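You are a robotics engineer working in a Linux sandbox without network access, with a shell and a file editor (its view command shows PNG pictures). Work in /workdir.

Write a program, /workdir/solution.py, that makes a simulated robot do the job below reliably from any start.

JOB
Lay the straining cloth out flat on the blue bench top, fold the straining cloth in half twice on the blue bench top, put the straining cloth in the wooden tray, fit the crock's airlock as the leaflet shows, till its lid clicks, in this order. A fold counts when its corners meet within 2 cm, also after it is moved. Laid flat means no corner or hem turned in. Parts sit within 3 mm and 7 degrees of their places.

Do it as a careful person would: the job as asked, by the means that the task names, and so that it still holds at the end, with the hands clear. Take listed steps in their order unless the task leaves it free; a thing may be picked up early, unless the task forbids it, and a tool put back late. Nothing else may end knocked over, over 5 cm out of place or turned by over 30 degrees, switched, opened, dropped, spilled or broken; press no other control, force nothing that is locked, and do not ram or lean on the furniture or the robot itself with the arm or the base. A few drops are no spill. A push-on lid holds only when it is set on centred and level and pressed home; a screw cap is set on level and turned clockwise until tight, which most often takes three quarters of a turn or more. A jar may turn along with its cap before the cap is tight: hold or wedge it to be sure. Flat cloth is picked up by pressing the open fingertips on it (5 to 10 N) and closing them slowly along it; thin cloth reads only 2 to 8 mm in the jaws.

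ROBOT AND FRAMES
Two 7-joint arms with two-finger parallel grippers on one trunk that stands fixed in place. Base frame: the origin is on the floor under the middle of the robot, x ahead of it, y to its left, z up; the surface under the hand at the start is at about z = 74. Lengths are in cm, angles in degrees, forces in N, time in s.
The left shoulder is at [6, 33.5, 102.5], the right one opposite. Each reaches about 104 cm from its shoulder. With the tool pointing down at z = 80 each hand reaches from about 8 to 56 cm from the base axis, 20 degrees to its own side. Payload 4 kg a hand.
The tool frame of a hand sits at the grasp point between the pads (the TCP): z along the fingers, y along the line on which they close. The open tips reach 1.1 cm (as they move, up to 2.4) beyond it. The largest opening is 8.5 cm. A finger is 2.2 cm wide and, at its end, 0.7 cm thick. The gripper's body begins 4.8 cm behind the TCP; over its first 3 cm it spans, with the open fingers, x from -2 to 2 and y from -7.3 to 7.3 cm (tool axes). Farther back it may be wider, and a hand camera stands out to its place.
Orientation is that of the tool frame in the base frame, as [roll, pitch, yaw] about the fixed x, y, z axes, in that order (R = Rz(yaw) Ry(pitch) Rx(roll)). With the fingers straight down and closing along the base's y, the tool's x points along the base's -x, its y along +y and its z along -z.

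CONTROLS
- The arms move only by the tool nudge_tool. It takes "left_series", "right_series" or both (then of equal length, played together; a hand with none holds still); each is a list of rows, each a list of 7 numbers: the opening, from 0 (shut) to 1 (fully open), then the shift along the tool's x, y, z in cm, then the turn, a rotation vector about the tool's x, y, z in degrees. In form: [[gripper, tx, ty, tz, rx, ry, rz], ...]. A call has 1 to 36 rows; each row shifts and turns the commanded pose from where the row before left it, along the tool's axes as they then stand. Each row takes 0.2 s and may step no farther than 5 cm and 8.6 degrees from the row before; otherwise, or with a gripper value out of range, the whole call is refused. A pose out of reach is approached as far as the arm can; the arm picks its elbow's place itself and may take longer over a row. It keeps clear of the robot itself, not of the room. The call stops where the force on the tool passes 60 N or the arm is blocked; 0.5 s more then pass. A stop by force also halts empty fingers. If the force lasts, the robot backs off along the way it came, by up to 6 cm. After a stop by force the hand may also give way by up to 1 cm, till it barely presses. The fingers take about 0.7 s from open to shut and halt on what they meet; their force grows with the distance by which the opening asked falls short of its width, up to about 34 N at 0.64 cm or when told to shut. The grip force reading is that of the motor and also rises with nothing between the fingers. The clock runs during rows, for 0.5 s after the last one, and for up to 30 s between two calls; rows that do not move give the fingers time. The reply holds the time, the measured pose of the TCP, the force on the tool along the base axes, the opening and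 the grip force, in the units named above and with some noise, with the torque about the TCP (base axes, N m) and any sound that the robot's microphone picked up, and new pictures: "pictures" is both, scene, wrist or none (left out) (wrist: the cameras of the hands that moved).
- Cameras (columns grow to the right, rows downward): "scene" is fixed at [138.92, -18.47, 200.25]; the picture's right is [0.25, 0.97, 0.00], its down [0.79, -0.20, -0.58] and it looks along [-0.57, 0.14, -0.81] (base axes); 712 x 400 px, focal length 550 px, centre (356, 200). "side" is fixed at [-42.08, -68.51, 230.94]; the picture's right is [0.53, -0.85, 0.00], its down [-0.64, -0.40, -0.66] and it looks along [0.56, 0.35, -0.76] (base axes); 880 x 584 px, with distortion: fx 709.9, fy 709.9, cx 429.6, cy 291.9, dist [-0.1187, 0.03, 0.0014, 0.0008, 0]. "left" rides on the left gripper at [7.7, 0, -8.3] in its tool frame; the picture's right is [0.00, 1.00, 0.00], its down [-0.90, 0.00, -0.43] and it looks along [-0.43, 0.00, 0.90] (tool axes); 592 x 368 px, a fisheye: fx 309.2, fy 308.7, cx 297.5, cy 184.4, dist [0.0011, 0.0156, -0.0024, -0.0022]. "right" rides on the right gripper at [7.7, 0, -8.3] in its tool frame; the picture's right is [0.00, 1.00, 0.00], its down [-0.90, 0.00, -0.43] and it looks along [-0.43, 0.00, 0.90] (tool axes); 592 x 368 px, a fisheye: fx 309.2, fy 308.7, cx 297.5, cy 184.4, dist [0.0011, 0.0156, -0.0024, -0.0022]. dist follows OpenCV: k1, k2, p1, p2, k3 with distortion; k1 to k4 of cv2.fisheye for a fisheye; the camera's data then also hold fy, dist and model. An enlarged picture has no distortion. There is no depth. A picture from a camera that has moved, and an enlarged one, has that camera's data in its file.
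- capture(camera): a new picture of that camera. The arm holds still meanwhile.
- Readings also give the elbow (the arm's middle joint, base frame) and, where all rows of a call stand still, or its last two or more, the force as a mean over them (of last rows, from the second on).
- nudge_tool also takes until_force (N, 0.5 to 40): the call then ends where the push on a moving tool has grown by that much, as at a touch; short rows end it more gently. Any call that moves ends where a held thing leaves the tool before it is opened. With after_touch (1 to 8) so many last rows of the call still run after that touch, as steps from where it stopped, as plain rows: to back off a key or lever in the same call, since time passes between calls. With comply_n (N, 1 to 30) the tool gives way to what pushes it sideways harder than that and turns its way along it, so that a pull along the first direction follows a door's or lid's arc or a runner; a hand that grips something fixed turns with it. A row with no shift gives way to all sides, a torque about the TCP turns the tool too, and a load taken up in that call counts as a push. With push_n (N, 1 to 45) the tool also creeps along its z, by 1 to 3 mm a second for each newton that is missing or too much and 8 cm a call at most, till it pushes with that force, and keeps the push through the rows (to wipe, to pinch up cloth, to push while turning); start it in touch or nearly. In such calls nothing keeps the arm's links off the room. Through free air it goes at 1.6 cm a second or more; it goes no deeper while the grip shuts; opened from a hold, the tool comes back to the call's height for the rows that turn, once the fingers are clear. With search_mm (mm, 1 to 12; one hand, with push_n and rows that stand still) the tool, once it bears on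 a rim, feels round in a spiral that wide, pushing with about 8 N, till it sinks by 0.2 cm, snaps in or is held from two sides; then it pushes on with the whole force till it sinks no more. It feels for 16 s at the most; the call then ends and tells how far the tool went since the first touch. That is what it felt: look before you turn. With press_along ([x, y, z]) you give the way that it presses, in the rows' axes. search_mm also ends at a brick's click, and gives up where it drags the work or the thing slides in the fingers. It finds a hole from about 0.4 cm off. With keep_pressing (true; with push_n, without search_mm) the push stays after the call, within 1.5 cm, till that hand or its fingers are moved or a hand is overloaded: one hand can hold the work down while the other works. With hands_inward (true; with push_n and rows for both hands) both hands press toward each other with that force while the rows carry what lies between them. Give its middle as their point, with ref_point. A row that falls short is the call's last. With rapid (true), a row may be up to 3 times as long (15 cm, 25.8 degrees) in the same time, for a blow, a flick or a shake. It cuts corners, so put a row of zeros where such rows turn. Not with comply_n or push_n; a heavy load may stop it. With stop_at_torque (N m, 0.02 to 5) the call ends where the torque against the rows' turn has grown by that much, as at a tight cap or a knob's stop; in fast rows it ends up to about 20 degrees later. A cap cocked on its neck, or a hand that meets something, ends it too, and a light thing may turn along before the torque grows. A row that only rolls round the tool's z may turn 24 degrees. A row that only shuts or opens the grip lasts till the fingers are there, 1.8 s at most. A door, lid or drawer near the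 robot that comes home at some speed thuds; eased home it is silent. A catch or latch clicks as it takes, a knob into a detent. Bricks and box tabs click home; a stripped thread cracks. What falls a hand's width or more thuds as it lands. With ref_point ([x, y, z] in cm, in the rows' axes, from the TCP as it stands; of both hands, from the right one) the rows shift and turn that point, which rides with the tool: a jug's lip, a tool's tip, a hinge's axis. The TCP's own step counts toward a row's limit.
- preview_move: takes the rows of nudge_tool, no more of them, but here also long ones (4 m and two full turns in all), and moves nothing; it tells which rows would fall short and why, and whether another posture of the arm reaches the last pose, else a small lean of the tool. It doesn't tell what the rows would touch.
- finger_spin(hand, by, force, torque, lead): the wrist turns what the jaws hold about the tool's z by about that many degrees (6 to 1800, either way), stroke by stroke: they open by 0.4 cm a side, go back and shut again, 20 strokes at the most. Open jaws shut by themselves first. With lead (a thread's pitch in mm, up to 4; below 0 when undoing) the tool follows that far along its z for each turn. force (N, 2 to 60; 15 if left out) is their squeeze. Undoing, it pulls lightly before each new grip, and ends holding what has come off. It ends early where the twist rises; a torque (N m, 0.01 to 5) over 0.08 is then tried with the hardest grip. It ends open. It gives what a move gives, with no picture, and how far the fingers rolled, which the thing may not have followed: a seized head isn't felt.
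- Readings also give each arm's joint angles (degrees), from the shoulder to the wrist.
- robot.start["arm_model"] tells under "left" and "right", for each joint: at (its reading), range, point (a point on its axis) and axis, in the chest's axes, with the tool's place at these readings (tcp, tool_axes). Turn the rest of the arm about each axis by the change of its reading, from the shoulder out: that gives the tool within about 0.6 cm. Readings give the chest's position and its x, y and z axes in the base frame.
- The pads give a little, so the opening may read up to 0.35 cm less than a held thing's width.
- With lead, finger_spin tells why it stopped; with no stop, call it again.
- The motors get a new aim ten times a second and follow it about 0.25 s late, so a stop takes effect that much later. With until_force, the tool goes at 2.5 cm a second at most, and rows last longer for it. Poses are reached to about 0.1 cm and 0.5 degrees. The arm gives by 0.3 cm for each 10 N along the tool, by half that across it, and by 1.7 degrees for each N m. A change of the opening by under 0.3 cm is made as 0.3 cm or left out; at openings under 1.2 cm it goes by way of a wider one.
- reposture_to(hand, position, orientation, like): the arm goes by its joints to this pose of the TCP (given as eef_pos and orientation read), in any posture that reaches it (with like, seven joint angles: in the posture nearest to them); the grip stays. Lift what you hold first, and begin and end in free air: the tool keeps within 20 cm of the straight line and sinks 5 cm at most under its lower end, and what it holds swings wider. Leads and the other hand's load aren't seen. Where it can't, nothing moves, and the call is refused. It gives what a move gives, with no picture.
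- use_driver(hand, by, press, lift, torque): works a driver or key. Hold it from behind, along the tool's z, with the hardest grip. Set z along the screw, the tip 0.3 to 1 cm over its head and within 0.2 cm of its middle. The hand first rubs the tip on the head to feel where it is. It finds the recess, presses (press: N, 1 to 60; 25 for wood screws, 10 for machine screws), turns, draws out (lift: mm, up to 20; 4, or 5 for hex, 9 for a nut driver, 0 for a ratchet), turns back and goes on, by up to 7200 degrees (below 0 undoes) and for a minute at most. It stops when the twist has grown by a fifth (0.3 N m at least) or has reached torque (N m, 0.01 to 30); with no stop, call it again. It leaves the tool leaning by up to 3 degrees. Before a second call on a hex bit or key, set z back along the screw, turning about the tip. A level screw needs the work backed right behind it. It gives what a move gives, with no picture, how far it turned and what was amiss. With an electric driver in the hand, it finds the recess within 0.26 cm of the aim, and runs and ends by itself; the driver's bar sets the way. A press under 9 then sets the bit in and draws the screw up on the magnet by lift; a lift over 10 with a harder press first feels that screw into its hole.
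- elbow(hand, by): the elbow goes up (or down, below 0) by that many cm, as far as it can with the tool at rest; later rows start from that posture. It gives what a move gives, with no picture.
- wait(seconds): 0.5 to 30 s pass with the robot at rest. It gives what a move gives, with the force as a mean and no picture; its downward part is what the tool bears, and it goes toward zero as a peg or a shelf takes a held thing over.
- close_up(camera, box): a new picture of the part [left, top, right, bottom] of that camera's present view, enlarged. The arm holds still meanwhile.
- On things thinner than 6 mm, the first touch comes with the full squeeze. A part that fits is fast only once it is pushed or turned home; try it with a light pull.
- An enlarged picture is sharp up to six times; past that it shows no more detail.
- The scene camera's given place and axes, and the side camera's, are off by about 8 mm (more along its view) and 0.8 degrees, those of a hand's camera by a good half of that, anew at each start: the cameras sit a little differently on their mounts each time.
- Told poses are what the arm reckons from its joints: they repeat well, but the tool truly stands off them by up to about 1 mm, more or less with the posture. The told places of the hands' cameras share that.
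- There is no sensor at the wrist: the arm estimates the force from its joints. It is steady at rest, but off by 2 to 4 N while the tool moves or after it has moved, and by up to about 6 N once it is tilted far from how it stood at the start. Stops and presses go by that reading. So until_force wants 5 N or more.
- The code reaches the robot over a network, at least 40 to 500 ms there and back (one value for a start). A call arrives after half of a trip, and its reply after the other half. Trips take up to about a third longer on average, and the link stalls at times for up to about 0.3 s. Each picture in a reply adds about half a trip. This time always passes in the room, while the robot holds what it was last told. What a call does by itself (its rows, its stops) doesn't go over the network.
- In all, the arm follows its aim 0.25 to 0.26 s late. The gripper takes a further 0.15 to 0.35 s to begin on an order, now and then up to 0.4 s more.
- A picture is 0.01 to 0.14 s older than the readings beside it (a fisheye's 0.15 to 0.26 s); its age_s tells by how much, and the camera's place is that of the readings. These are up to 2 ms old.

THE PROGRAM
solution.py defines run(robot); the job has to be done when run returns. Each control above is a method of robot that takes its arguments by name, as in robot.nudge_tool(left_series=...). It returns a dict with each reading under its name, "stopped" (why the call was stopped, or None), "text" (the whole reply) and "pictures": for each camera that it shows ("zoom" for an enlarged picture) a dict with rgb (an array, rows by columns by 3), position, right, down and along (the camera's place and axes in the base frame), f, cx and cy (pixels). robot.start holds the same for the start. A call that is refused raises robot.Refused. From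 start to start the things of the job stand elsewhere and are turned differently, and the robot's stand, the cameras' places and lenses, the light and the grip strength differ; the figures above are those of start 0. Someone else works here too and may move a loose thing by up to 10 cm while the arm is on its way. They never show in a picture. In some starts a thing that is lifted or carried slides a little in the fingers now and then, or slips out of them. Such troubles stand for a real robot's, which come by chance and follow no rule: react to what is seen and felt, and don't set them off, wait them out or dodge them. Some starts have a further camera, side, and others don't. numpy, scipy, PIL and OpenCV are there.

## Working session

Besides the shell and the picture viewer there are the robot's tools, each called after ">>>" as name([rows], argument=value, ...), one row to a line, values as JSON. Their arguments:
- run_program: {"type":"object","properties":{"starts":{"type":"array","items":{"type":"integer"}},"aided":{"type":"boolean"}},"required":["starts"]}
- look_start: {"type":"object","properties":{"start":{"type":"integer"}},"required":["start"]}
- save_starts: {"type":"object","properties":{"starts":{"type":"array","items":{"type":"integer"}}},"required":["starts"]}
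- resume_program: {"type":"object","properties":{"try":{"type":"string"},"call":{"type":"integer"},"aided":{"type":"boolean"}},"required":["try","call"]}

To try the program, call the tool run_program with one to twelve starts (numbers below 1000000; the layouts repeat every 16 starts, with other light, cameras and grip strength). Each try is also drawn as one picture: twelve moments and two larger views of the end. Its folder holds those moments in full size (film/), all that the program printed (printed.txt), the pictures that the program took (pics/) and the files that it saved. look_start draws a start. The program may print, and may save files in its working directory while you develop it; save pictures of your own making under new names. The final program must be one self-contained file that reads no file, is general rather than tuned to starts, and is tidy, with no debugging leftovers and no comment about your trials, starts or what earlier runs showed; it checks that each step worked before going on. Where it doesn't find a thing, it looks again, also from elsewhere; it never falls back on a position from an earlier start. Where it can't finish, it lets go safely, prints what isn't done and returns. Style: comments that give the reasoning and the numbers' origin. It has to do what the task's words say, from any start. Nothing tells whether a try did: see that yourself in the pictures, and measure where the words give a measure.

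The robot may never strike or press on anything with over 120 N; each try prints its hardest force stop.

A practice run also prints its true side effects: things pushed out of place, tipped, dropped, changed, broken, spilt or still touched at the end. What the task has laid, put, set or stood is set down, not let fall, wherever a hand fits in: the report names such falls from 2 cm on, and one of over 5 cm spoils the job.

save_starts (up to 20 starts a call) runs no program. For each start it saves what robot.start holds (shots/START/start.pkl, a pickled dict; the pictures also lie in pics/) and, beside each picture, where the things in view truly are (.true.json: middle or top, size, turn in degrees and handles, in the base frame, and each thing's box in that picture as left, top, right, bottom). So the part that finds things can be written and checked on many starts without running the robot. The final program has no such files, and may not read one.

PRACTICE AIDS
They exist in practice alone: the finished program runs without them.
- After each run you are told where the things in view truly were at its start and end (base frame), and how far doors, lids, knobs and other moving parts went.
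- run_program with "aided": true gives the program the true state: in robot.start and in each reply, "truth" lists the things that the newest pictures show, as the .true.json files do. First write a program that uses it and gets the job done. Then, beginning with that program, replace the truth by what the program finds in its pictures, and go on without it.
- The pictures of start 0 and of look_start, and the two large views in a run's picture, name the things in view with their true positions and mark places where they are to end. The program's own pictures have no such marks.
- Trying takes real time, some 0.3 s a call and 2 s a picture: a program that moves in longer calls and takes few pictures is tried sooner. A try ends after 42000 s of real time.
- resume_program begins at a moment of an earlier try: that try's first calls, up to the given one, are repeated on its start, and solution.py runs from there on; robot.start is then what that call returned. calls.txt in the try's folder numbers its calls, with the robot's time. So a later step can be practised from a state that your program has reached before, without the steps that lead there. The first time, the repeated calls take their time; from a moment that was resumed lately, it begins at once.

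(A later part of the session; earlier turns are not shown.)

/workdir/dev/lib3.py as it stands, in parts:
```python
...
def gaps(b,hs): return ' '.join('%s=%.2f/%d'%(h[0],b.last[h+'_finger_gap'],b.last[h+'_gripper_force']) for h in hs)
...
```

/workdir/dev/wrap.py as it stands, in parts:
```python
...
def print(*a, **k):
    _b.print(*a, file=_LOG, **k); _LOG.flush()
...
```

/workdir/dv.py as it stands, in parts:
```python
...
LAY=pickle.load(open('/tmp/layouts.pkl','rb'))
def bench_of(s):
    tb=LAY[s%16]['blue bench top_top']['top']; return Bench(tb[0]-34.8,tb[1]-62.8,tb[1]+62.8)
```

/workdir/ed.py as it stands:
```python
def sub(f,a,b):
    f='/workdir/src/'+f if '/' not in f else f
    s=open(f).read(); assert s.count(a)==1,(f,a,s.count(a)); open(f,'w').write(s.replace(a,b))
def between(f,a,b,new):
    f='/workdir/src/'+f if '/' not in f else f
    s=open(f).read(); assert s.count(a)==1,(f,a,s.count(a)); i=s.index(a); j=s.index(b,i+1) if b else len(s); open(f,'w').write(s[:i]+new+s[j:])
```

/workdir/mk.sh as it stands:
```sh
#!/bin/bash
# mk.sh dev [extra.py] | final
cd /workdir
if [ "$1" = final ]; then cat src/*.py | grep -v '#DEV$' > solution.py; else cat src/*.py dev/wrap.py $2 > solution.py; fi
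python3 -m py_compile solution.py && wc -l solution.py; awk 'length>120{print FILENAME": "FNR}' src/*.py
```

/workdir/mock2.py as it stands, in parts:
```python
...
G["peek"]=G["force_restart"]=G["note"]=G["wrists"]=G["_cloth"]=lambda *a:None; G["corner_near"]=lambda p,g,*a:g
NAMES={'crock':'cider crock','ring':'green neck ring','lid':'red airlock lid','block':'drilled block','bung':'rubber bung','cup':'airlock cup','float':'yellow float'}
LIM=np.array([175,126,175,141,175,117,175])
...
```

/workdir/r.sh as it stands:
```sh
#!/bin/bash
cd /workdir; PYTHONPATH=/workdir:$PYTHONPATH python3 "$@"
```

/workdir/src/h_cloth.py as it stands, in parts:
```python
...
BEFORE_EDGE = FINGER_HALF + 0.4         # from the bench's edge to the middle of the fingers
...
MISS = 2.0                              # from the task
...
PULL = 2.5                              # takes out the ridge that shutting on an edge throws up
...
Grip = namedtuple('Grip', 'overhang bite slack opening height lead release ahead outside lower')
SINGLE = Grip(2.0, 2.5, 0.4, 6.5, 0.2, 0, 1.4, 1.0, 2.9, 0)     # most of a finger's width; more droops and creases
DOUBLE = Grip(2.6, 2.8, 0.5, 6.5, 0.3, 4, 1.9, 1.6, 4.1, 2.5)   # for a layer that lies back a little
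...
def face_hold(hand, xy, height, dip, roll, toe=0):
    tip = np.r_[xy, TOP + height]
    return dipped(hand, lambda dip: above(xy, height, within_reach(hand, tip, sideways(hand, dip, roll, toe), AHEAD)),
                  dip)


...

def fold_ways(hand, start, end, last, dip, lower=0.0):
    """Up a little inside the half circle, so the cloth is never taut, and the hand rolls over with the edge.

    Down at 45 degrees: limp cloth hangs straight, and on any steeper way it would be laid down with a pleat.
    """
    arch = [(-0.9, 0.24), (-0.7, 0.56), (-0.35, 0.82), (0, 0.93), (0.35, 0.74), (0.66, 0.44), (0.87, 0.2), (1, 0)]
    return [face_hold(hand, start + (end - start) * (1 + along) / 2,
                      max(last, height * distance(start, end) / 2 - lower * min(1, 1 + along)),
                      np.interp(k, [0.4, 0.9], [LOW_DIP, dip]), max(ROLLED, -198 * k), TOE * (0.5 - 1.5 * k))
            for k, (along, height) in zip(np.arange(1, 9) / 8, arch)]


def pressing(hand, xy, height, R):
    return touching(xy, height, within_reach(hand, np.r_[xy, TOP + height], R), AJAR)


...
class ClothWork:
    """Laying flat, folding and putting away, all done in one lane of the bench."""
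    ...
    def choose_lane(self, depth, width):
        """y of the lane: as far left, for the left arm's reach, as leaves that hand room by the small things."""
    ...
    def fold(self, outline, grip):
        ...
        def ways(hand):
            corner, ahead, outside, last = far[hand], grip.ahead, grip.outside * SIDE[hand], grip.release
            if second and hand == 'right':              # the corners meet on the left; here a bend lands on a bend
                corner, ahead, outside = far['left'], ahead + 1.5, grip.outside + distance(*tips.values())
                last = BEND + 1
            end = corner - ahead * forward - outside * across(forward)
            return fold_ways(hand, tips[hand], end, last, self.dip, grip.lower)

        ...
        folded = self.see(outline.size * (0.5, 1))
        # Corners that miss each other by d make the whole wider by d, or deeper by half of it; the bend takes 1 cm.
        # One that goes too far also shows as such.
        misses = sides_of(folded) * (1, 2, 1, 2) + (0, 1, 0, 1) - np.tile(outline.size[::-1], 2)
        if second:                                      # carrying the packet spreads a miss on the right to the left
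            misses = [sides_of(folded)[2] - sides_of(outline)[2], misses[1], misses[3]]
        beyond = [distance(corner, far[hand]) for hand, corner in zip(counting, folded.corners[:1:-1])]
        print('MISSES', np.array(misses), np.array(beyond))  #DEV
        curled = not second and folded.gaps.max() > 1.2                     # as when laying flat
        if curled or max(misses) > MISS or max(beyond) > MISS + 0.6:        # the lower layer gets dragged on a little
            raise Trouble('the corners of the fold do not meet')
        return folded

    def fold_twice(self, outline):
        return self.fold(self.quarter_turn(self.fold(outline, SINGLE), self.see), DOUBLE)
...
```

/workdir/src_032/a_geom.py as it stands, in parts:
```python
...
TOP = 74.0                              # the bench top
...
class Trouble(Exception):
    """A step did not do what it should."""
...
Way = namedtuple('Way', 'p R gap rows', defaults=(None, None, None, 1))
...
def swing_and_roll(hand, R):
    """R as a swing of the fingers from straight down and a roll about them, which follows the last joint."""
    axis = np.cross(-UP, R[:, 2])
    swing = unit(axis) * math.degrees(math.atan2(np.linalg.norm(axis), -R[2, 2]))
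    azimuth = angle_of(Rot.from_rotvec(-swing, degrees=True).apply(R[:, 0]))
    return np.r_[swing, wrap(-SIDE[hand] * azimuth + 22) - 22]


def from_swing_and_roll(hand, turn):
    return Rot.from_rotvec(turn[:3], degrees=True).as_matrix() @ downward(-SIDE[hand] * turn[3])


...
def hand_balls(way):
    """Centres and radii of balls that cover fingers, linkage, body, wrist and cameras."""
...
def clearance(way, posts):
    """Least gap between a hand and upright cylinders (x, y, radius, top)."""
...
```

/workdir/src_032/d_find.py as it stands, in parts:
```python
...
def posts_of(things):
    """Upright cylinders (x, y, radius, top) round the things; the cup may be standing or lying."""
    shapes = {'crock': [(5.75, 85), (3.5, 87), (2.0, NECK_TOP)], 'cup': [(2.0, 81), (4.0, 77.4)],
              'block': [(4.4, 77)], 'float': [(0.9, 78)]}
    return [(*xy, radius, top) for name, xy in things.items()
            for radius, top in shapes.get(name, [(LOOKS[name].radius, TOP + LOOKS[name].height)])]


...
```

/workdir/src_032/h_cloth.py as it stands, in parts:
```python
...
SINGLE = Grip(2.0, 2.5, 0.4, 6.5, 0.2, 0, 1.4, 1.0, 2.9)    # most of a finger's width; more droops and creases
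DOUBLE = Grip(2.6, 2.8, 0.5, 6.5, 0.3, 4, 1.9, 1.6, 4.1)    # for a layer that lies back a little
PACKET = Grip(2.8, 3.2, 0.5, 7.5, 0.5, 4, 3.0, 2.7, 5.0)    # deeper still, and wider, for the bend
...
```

View /workdir/v/a.png

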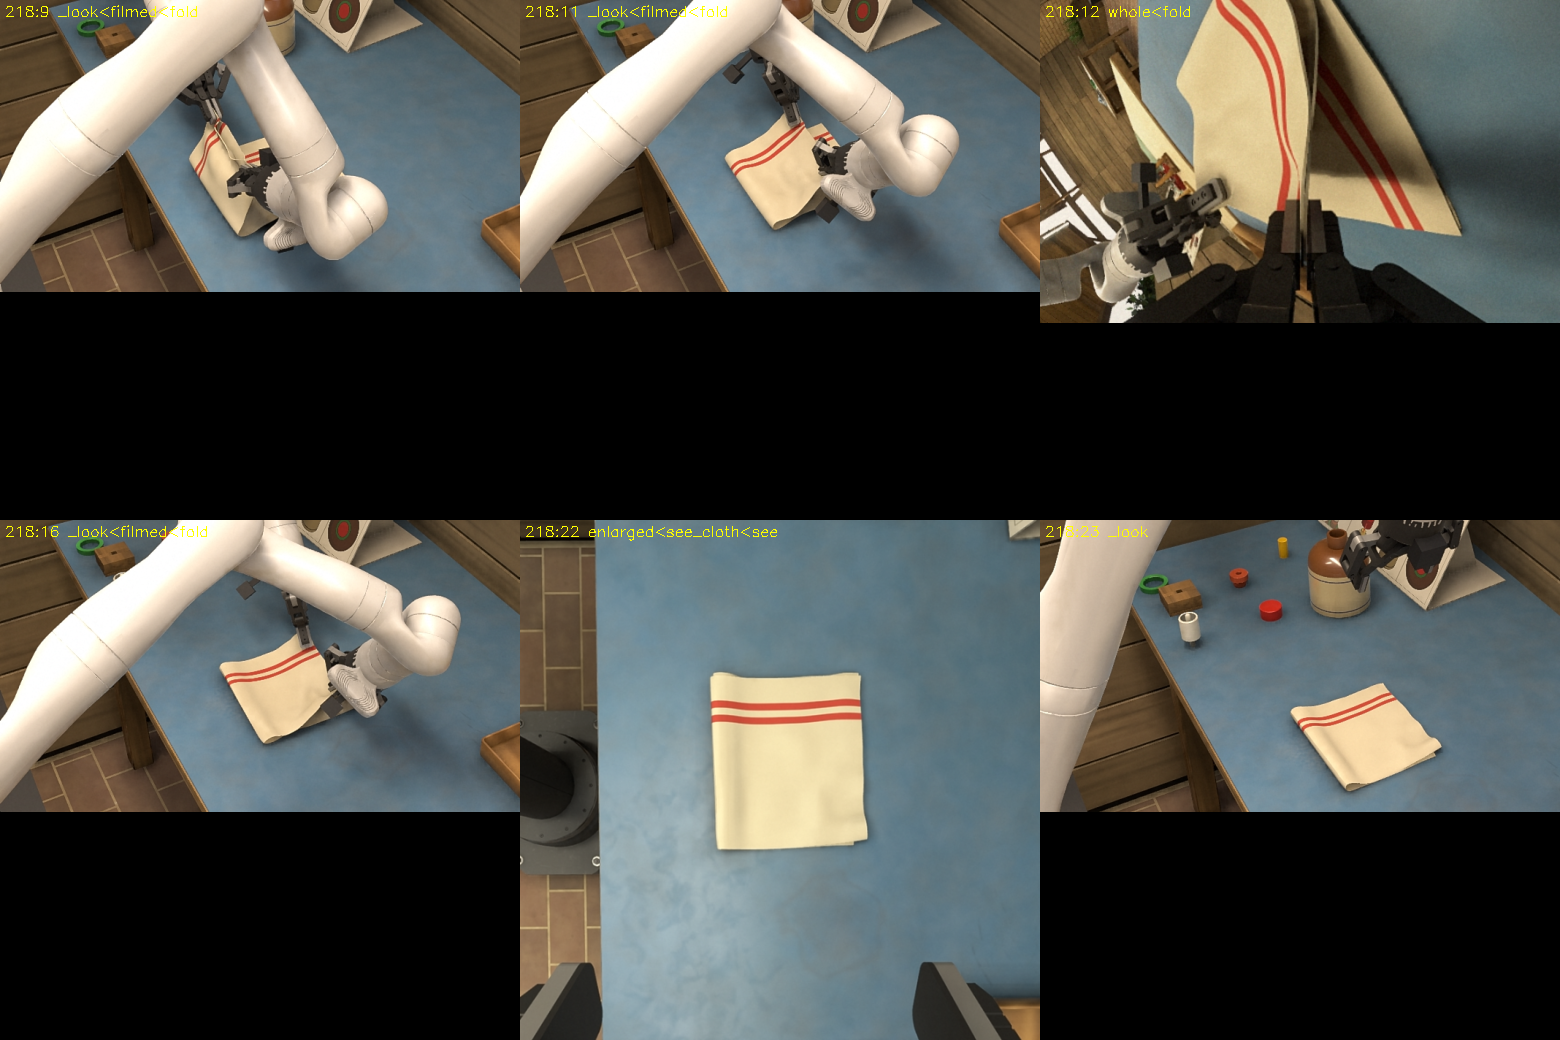

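```bash
cd /workdir && cat > t56.py <<'EOF'
import re,glob,numpy as np,sys,itertools
np.set_printoptions(precision=1,suppress=True,linewidth=200,sign='+',floatmode='fixed')
for f in sorted(sum([glob.glob('runs/%s_*/log.txt'%r) for r in sys.argv[1:]],[])):
    L=open(f).read().split('\n')
    for i,l in enumerate(L):
        if l.startswith('MISSES [') and len(l.split(']')[0].split('[')[1].split())==4:
            m=np.array(l.split(']')[0].split('[')[1].split(),float)
            j=max(j for j in range(i) if L[j].startswith('SEEN')); g=re.search(r'size \[(.*?)\] gaps.*corners (.*\]\])',L[j]); z=np.array(g.group(1).split(),float); C=np.array(eval(g.group(2)))
            F=[k for k in range(i) if L[k].startswith('FAR')][-2:]
            far,was=np.array([[np.array(x.split(),float) for x in re.findall(r'\[([-\d\. ]+)\]',L[k])[:2]] for k in F]).transpose(1,0,2)
            s='%-13s D%.0f miss %s top-far %s lower %s pull %s'%(f[5:17],2*z[0],m,C[:1:-1,0]-far[:,0],far[:,0]-C[:2,0]+0.5-z[0],was[:,0]-far[:,0])
            if 'TRUE' in L[j+1]:
                T=np.array(eval(re.search(r'TRUE (\[\[.*?\]\])',L[j+1]).group(1))); T0=np.array(eval(re.search(r'TRUE (\[\[.*?\]\])',L[F[0]]).group(1)))
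                o=np.argsort(T0[:,2]); low,top=o[:2],o[2:]; low=low[np.argsort(-T0[low,1])]; top=top[np.argsort(-T0[top,1])]
                s+=' | far-true %s top-low x%s y%s'%(far[:,0]-T0[low,0],T[top,0]-T[low,0],T[top,1]-T[low,1])
            print(s)
EOF
python3 t56.py 029 031 032
```

```text
029_start48/  D34 miss [+0.6 +0.6 +0.4 +0.4] top-far [-0.2 -0.1] lower [+0.4 +0.4] pull [+2.0 +2.1] | far-true [+0.2 -0.1] top-low x[+0.1 -0.2] y[+0.0 -0.1]
029_start53/  D39 miss [+0.2 +0.8 +0.7 +0.9] top-far [+0.4 +0.4] lower [+0.1 +0.0] pull [+2.6 +2.4] | far-true [-0.1 -0.1] top-low x[+0.2 +0.2] y[-0.6 -0.6]
029_start57/  D39 miss [+0.5 +1.0 +0.2 +0.8] top-far [+0.2 -0.1] lower [+0.2 +0.6] pull [+2.1 +2.1] | far-true [+0.1 +0.2] top-low x[+0.0 +0.5] y[-0.1 +0.1]
029_start58/  D34 miss [+0.2 +0.6 +0.9 +0.6] top-far [-0.1 -0.2] lower [+0.4 +0.5] pull [+2.0 +2.0] | far-true [+0.1 +0.2] top-low x[+0.0 +0.3] y[+0.1 +0.3]
029_start59/  D34 miss [+0.8 +0.1 +0.5 +0.7] top-far [+0.3 -0.2] lower [+0.0 +0.3] pull [+2.5 +2.2] | far-true [+0.0 +0.2] top-low x[+0.4 -0.1] y[-0.2 +0.1]
029_start60/  D34 miss [+0.6 +0.7 +0.5 +0.5] top-far [-0.2 +0.3] lower [+0.5 +0.1] pull [+2.1 +2.3] | far-true [+0.5 +0.2] top-low x[+0.4 +0.6] y[-0.1 +0.1]
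029_start61/  D34 miss [+0.6 +1.1 +0.9 +0.2] top-far [+1.1 +1.8] lower [-1.0 -1.2] pull [+1.8 +2.2] | far-true [-0.2 -0.0] top-low x[+1.1 +0.2] y[+0.2 +2.4]
029_start62/  D34 miss [+0.8 +0.2 +0.3 +0.5] top-far [-0.4 +0.1] lower [+0.6 +0.0] pull [+2.8 +2.9] | far-true [+0.0 +0.0] top-low x[-0.3 +0.1] y[+0.2 +0.3]
029_start63/  D34 miss [+0.5 +0.5 +0.7 +0.4] top-far [+0.4 -0.2] lower [-0.3 +0.6] pull [+1.6 +2.2] | far-true [+0.3 +0.1] top-low x[+0.1 -0.3] y[-0.1 -0.3]
029_start66/  D39 miss [-0.1 +1.2 +0.3 +0.6] top-far [-0.0 -0.4] lower [+0.3 +1.0] pull [+2.1 +1.9] | far-true [+0.3 +0.3] top-low x[+0.5 -0.3] y[-0.5 -0.3]
029_start67/  D39 miss [+0.6 +1.0 +0.2 +1.2] top-far [-0.1 +0.1] lower [+0.7 +0.4] pull [+2.2 +2.3] | far-true [-0.2 +0.2] top-low x[+0.0 -0.4] y[+0.0 +0.2]
029_start71/  D34 miss [+0.7 +0.5 +0.7 +0.4] top-far [-0.2 +0.2] lower [+0.5 +0.0] pull [+1.9 +2.0] | far-true [+0.2 +0.0] top-low x[-0.1 -1.2] y[-0.2 +0.0]
031_start112  D34 miss [+1.0 +1.1 +0.5 +0.7] top-far [+0.1 +0.2] lower [+0.3 +0.4] pull [+1.6 +2.2]
031_start114  D39 miss [+0.7 +1.2 +0.2 +1.1] top-far [+0.0 +0.3] lower [+0.5 +0.3] pull [+2.6 +2.3]
031_start115  D39 miss [+0.6 +1.1 +0.4 +1.6] top-far [+0.2 -0.2] lower [+0.6 +0.7] pull [+1.6 +2.1]
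031_start117  D39 miss [+0.5 +1.3 +0.1 +1.2] top-far [+0.0 +0.1] lower [+0.6 +0.5] pull [+2.7 +2.3]
031_start119  D34 miss [+1.0 +0.5 +0.6 +0.6] top-far [+0.1 +0.5] lower [+0.2 -0.2] pull [+2.9 +2.1]
031_start121  D39 miss [+0.7 +1.0 +0.2 +1.5] top-far [+1.1 +0.2] lower [-0.3 +0.3] pull [+2.4 +2.3]
031_start122  D39 miss [+0.5 +1.2 +0.3 +0.7] top-far [-0.2 +0.5] lower [+0.5 +0.1] pull [+1.8 +2.4]
031_start123  D39 miss [+0.5 +1.0 +0.1 +1.0] top-far [-0.2 +0.4] lower [+0.7 -0.0] pull [+2.1 +2.6]
031_start124  D39 miss [+0.4 +1.3 +0.1 +1.4] top-far [-0.2 +0.1] lower [+0.9 +0.6] pull [+1.9 +2.1]
031_start125  D39 miss [+0.4 +1.1 -0.0 +1.2] top-far [+0.1 -0.1] lower [+0.5 +0.6] pull [+2.6 +2.0]
031_start126  D34 miss [+1.3 +0.3 +0.5 +0.7] top-far [+1.9 -0.6] lower [-1.6 +0.7] pull [+1.6 +2.3]
031_start127  D39 miss [+0.5 +1.2 +0.1 +1.1] top-far [-0.0 +0.5] lower [+0.6 +0.1] pull [+2.5 +2.4]
032_start208  D34 miss [+1.1 +0.4 +0.5 +0.4] top-far [+0.4 +0.6] lower [-0.2 -0.4] pull [+1.4 +2.1]
032_start209  D39 miss [+0.6 +1.1 +0.1 +1.1] top-far [+0.1 +0.4] lower [+0.4 +0.1] pull [+2.1 +2.6]
032_start210  D39 miss [+0.5 +0.8 +0.6 +1.6] top-far [+0.0 +0.1] lower [+0.8 +0.3] pull [+1.9 +2.5]
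032_start212  D34 miss [+1.5 +1.0 +0.3 +0.4] top-far [+0.5 +0.2] lower [-0.3 +0.3] pull [+1.9 +2.1]
032_start214  D34 miss [+1.4 +0.5 +0.7 +0.8] top-far [+1.0 +0.6] lower [-0.6 -0.3] pull [+2.2 +2.3]
032_start214  D39 miss [+0.7 +0.8 +0.2 +0.9] top-far [-0.1 +0.3] lower [+0.5 +0.1] pull [+2.6 +2.0]
032_start215  D34 miss [+1.9 +0.6 +1.1 +1.0] top-far [+0.8 +0.3] lower [-0.3 -0.0] pull [+2.2 +2.5]
032_start216  D39 miss [+0.3 +0.7 +0.1 +1.2] top-far [+0.0 -0.3] lower [+0.6 +0.6] pull [+2.2 +2.3]
032_start217  D34 miss [+1.0 +0.3 +0.4 +0.0] top-far [-0.8 -0.3] lower [+0.7 +0.4] pull [+1.4 +2.0]
032_start218  D39 miss [+0.5 +0.8 +0.5 +1.5] top-far [+0.7 +0.1] lower [+0.1 +0.3] pull [+2.4 +2.2]
032_start218  D39 miss [+0.7 +0.5 +0.1 +1.1] top-far [+0.2 +0.1] lower [+0.2 +0.1] pull [+1.5 +2.7]
032_start221  D34 miss [+0.7 +0.6 +0.5 +0.4] top-far [-0.4 +0.1] lower [+0.6 +0.2] pull [+1.8 +2.2]
032_start221  D39 miss [+0.5 +1.4 +0.2 +0.5] top-far [-0.5 +0.1] lower [+0.7 +0.6] pull [+1.5 +2.3]
032_start222  D34 miss [+1.0 +0.7 +0.8 +0.9] top-far [+0.2 +0.3] lower [+0.2 +0.1] pull [+2.1 +2.1]
032_start223  D34 miss [+1.4 +0.6 +0.6 +0.8] top-far [-0.1 +0.6] lower [+0.5 -0.3] pull [+1.8 +2.3]
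```

```bash
cd /workdir && cp src_032/h_cloth.py src/h_cloth.py && python3 - <<'EOF'
from ed import *
f='src/h_cloth.py'
between(f,'''    """Up a little inside the half circle''','''    return [face_hold(hand, start + (end - start)''','''    """Up inside the half circle, so the lower half is never lifted, and the hand rolls over with the edge.

    Down at 25 degrees, so the upper half is drawn out as it is laid: on a steeper way it hangs straight and pleats.
    """
    arch = [(-0.9, 0.24), (-0.7, 0.48), (-0.35, 0.6), (0, 0.57), (0.35, 0.43), (0.66, 0.28), (0.87, 0.17), (1, 0)]
''')
EOF
cat > t57.py <<'EOF'
from dv import *
import types
names={'cider crock':'crock','green neck ring':'ring','rubber bung':'bung','airlock cup':'cup','yellow float':'float','red airlock lid':'lid','drilled block':'block'}
new=fold_ways
G={}; exec(open('src_032/h_cloth.py').read(),globals().copy(),G); import re
src=open('src_032/h_cloth.py').read(); old_src=src[src.index('def fold_ways'):src.index('def pressing')].replace('def fold_ways','def old'); exec(old_src)
for s in range(16):
    if s not in LAY: continue
    things={v:np.array(LAY[s][k]['centre'][:2]) for k,v in names.items() if k in LAY[s]}
    site=types.SimpleNamespace(bench=bench_of(s),things=things,arms=None); out=[]
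    for depth,width,grip in ((39,34.4,SINGLE),(34.4,39,SINGLE),(39,17.2,DOUBLE),(34.4,19.5,DOUBLE)):
        r=[]
        for fw in (old,new):
            globals()['fold_ways']=fw
            w=ClothWork(site); w.choose_lane(depth,width)
            start=np.array([w.edge-BEFORE_EDGE-PULL,w.lane+width/2-grip.bite]); ways=fw('left',start,start+(depth-2.5,0),grip.release,w.dip)
            fine=[Way(a.p+(b.p-a.p)*k,from_swing_and_roll('left',swing_and_roll('left',a.R)*(1-k)+k*swing_and_roll('left',b.R)),0) for a,b in zip(ways,ways[1:]) for k in (0,.25,.5,.75)]
            bench=min((hand_balls(x)[0][4:,2]-hand_balls(x)[1][4:]-TOP)[[i for i in range(len(hand_balls(x)[1])-4) if i not in (1,2)]].min() for x in fine[4:])
            r.append('%5.1f/%d %4.1f'%(w.lane,w.dip,min(9.9,min(clearance(x,posts_of(things)) for x in fine))))
        out.append(' > '.join(r)+' b%.1f'%bench)
    print('%2d'%s,' | '.join(out))
EOF
./r.sh t57.py
```

```text
 0 -23.9/50  3.4 > -23.9/50  2.4 b5.0 | -26.9/50  4.4 > -26.9/50  3.9 b4.7 | -16.9/50  4.5 > -16.9/50  3.9 b5.4 | -17.9/50  5.4 > -17.9/50  4.7 b4.7
 1 -19.9/50  5.7 > -19.9/50  1.7 b5.0 | -22.9/50  5.3 > -22.9/50  2.4 b4.7 | -11.9/50  6.2 > -11.9/50  2.5 b5.4 | -12.9/50  5.3 > -12.9/50  2.5 b4.7
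 2 -22.9/58  6.4 > -22.9/58  5.0 b5.1 | -26.9/50  6.9 > -26.9/50  4.9 b4.7 | -17.9/50  7.4 > -17.9/50  7.3 b5.4 | -16.9/50  7.2 > -16.9/50  4.9 b4.7
 3 -21.9/50  5.0 > -21.9/50  4.9 b5.0 | -22.9/50  4.0 > -22.9/50  3.9 b4.7 | -12.9/50  4.9 > -12.9/50  4.9 b5.4 | -13.9/50  4.6 > -13.9/50  4.3 b4.7
 4 -17.9/58  5.6 > -17.9/58  5.5 b5.1 | -22.9/50  7.1 > -22.9/50  6.6 b4.7 | -13.9/50  7.5 > -13.9/50  7.5 b5.4 | -12.9/50  7.4 > -12.9/50  6.6 b4.7
 5 -19.9/50  4.5 > -19.9/50  4.3 b5.0 | -21.9/50  5.1 > -21.9/50  5.0 b4.7 | -11.9/50  5.2 > -11.9/50  5.0 b5.4 | -11.9/50  5.4 > -11.9/50  5.3 b4.7
 6 -19.9/50  5.0 > -19.9/50  5.0 b5.0 | -22.9/50  5.2 > -22.9/50  5.2 b4.7 | -12.9/50  6.5 > -12.9/50  6.5 b5.4 | -14.9/50  7.0 > -14.9/50  6.9 b4.7
 7  -8.9/50  4.9 >  -8.9/50  2.2 b5.0 | -11.9/50  5.1 > -11.9/50  2.5 b4.7 |  -1.9/50  6.3 >  -1.9/50  3.7 b5.4 |  -1.9/50  5.1 >  -1.9/50  2.6 b4.7
 8 -25.9/50  3.6 > -25.9/50  3.3 b5.0 | -28.9/50  3.6 > -28.9/50  2.3 b4.7 | -17.9/50  3.9 > -17.9/50  3.4 b5.4 | -18.9/50  3.7 > -18.9/50  2.3 b4.7
 9 -24.9/50  7.2 > -24.9/50  7.2 b5.0 | -25.9/50  7.5 > -25.9/50  7.4 b4.7 | -16.9/50  8.0 > -16.9/50  8.0 b5.4 | -16.9/50  8.5 > -16.9/50  8.4 b4.7
10 -15.9/50  5.6 > -15.9/50  5.6 b5.0 | -18.9/50  6.0 > -18.9/50  6.0 b4.7 |  -7.9/50  6.3 >  -7.9/50  6.3 b5.4 |  -8.9/50  6.0 >  -8.9/50  6.0 b4.7
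11 -34.9/50  6.4 > -34.9/50  2.7 b5.0 | -36.9/50  5.4 > -36.9/50  3.1 b4.7 | -26.9/50  7.0 > -26.9/50  3.5 b5.4 | -26.9/50  5.4 > -26.9/50  3.2 b4.7
12 -24.9/50  5.6 > -24.9/50  5.3 b5.0 | -26.9/50  6.4 > -26.9/50  6.3 b4.7 | -16.9/50  6.6 > -16.9/50  6.0 b5.4 | -17.9/50  7.4 > -17.9/50  7.4 b4.7
13 -22.9/58  5.2 > -22.9/58  5.2 b5.1 | -27.9/50  6.9 > -27.9/50  6.8 b4.7 | -18.9/50  7.2 > -18.9/50  7.1 b5.4 | -18.9/50  7.9 > -18.9/50  7.8 b4.7
14 -24.9/66  4.6 > -24.9/66  2.8 b5.1 | -26.9/66  5.3 > -26.9/66  3.6 b4.7 | -22.9/50  6.2 > -22.9/50  4.9 b5.0 | -23.9/50  6.6 > -23.9/50  5.8 b4.7
```

```bash
cd /workdir && python3 - <<'EOF'
from ed import *
f='src/h_cloth.py'
sub(f,"DOUBLE = Grip(2.6, 2.8, 0.5, 6.5, 0.3, 4, 1.9, 1.6, 4.1)","DOUBLE = Grip(2.6, 2.8, 0.5, 6.5, 0.3, 4, 1.9, 2.0, 4.1)")
sub(f,"""        curled = not second and folded.gaps.max() > 1.2                     # as when laying flat
        if curled or max(misses) > MISS or max(beyond) > MISS + 0.6:        # the lower layer gets dragged on a little
            raise Trouble('the corners of the fold do not meet')
""","""        curled = not second and folded.gaps.max() > 1.2                     # as when laying flat
        if curled or max(misses) > MISS or max(beyond) > MISS + 0.6:        # the lower layer gets dragged on a little
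            raise Trouble('the corners of the fold do not meet')
        if min(misses) < 0.8 - MISS:                    # what is short lies in a pleat, and comes out when carried
            raise Trouble('the fold has a pleat')
""")
EOF
sed -n '/^def fold_ways/,/^def pressing/p' src/h_cloth.py; (OMP_NUM_THREADS=1 timeout 550 ./r.sh mock2.py 2 7 2>&1 | tail -12) & (OMP_NUM_THREADS=1 timeout 550 ./r.sh mock2.py 1 11 2>&1 | tail -12); wait
```

```text
def fold_ways(hand, start, end, last, dip):
    """Up inside the half circle, so the lower half is never lifted, and the hand rolls over with the edge.

    Down at 25 degrees, so the upper half is drawn out as it is laid: on a steeper way it hangs straight and pleats.
    """
    arch = [(-0.9, 0.24), (-0.7, 0.48), (-0.35, 0.6), (0, 0.57), (0.35, 0.43), (0.66, 0.28), (0.87, 0.17), (1, 0)]
    return [face_hold(hand, start + (end - start) * (1 + along) / 2, max(last, height * distance(start, end) / 2),
                      np.interp(k, [0.4, 0.9], [LOW_DIP, dip]), max(ROLLED, -198 * k), TOE * (0.5 - 1.5 * k))
            for k, (along, height) in zip(np.arange(1, 9) / 8, arch)]


def pressing(hand, xy, height, R):
7 edge 42.2 yb 5 lane -7 t 713 ['-14/50', '-7/50', '-7/50', '-7/50', '-7/50'] ['LIFT ring 14.2 [2. 0. 3.]', 'LIFT bung 12.9 [3. 0. 3.]', 'cup cost 0.3', 'LIFT cup 13.5 [2. 0. 7.]', 'LIFT float 15.1 [0. 0. 3.]', 'LIFT lid 25.3 [0. 0. 3.]', 'Done.'] 
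     turn_back.right.tray=0.2 grip.left.things=0.2
{'survey': 11, 'measure_edge': 2, 'see_tray': 21, 'move_tray': 37, 'see_cloth': 55, 'pinch': 46, 'pinch_pass': 59, 'let_go': 9, 'slide': 62, 'take_corners': 60, 'elbow': 16, 'draw_by_faces': 32, 'let_go_of_faces': 22, 'rest': 24, 'turn_back': 51, 'fold': 25, 'pat': 9, 'make_room': 2, 'see_things': 4, 'come_over': 22, 'grip': 24, 'lift': 18, 'sight': 6, 'insert': 25, 'seat_home': 22, 'push': 15, 'find_lying': 3, 'run': 2}
11 edge 32.2 yb -15 lane -12 t 713 ['-20/50', '-12/50', '-12/50', '-12/50', '-12/50'] ['LIFT ring 14.3 [2. 0. 3.]', 'LIFT bung 25.3 [0. 0. 3.]', 'LIFT cup 17.8 [0. 0. 3.]', 'LIFT float 25.3 [0. 0. 3.]', 'LIFT lid 17.4 [0. 0. 3.]', 'Done.'] 
     pinch.hands=1.4 pinch_pass.right.tray=0.0 let_go.right.tray=1.2 let_go_of_faces.right.tray=0.3 turn_back.right.tray=1.9 see_cloth.hands=1.5
{'survey': 7, 'measure_edge': 2, 'see_tray': 20, 'move_tray': 37, 'see_cloth': 58, 'pinch': 48, 'pinch_pass': 59, 'let_go': 9, 'slide': 63, 'take_corners': 60, 'elbow': 22, 'draw_by_faces': 32, 'let_go_of_faces': 22, 'rest': 23, 'turn_back': 51, 'fold': 25, 'pat': 10, 'make_room': 2, 'see_things': 4, 'come_over': 18, 'grip': 24, 'lift': 18, 'sight': 6, 'insert': 24, 'seat_home': 21, 'push': 15, 'run': 3}
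```

```bash
cd /workdir && sed -i 's/^CLOTH_CAP, CAP = .*/CLOTH_CAP, CAP = 1000, 1350/' dev/wrap.py && ./mk.sh dev && rm -rf src_037 && cp -r src src_037
```

```text
2243 solution.py
```

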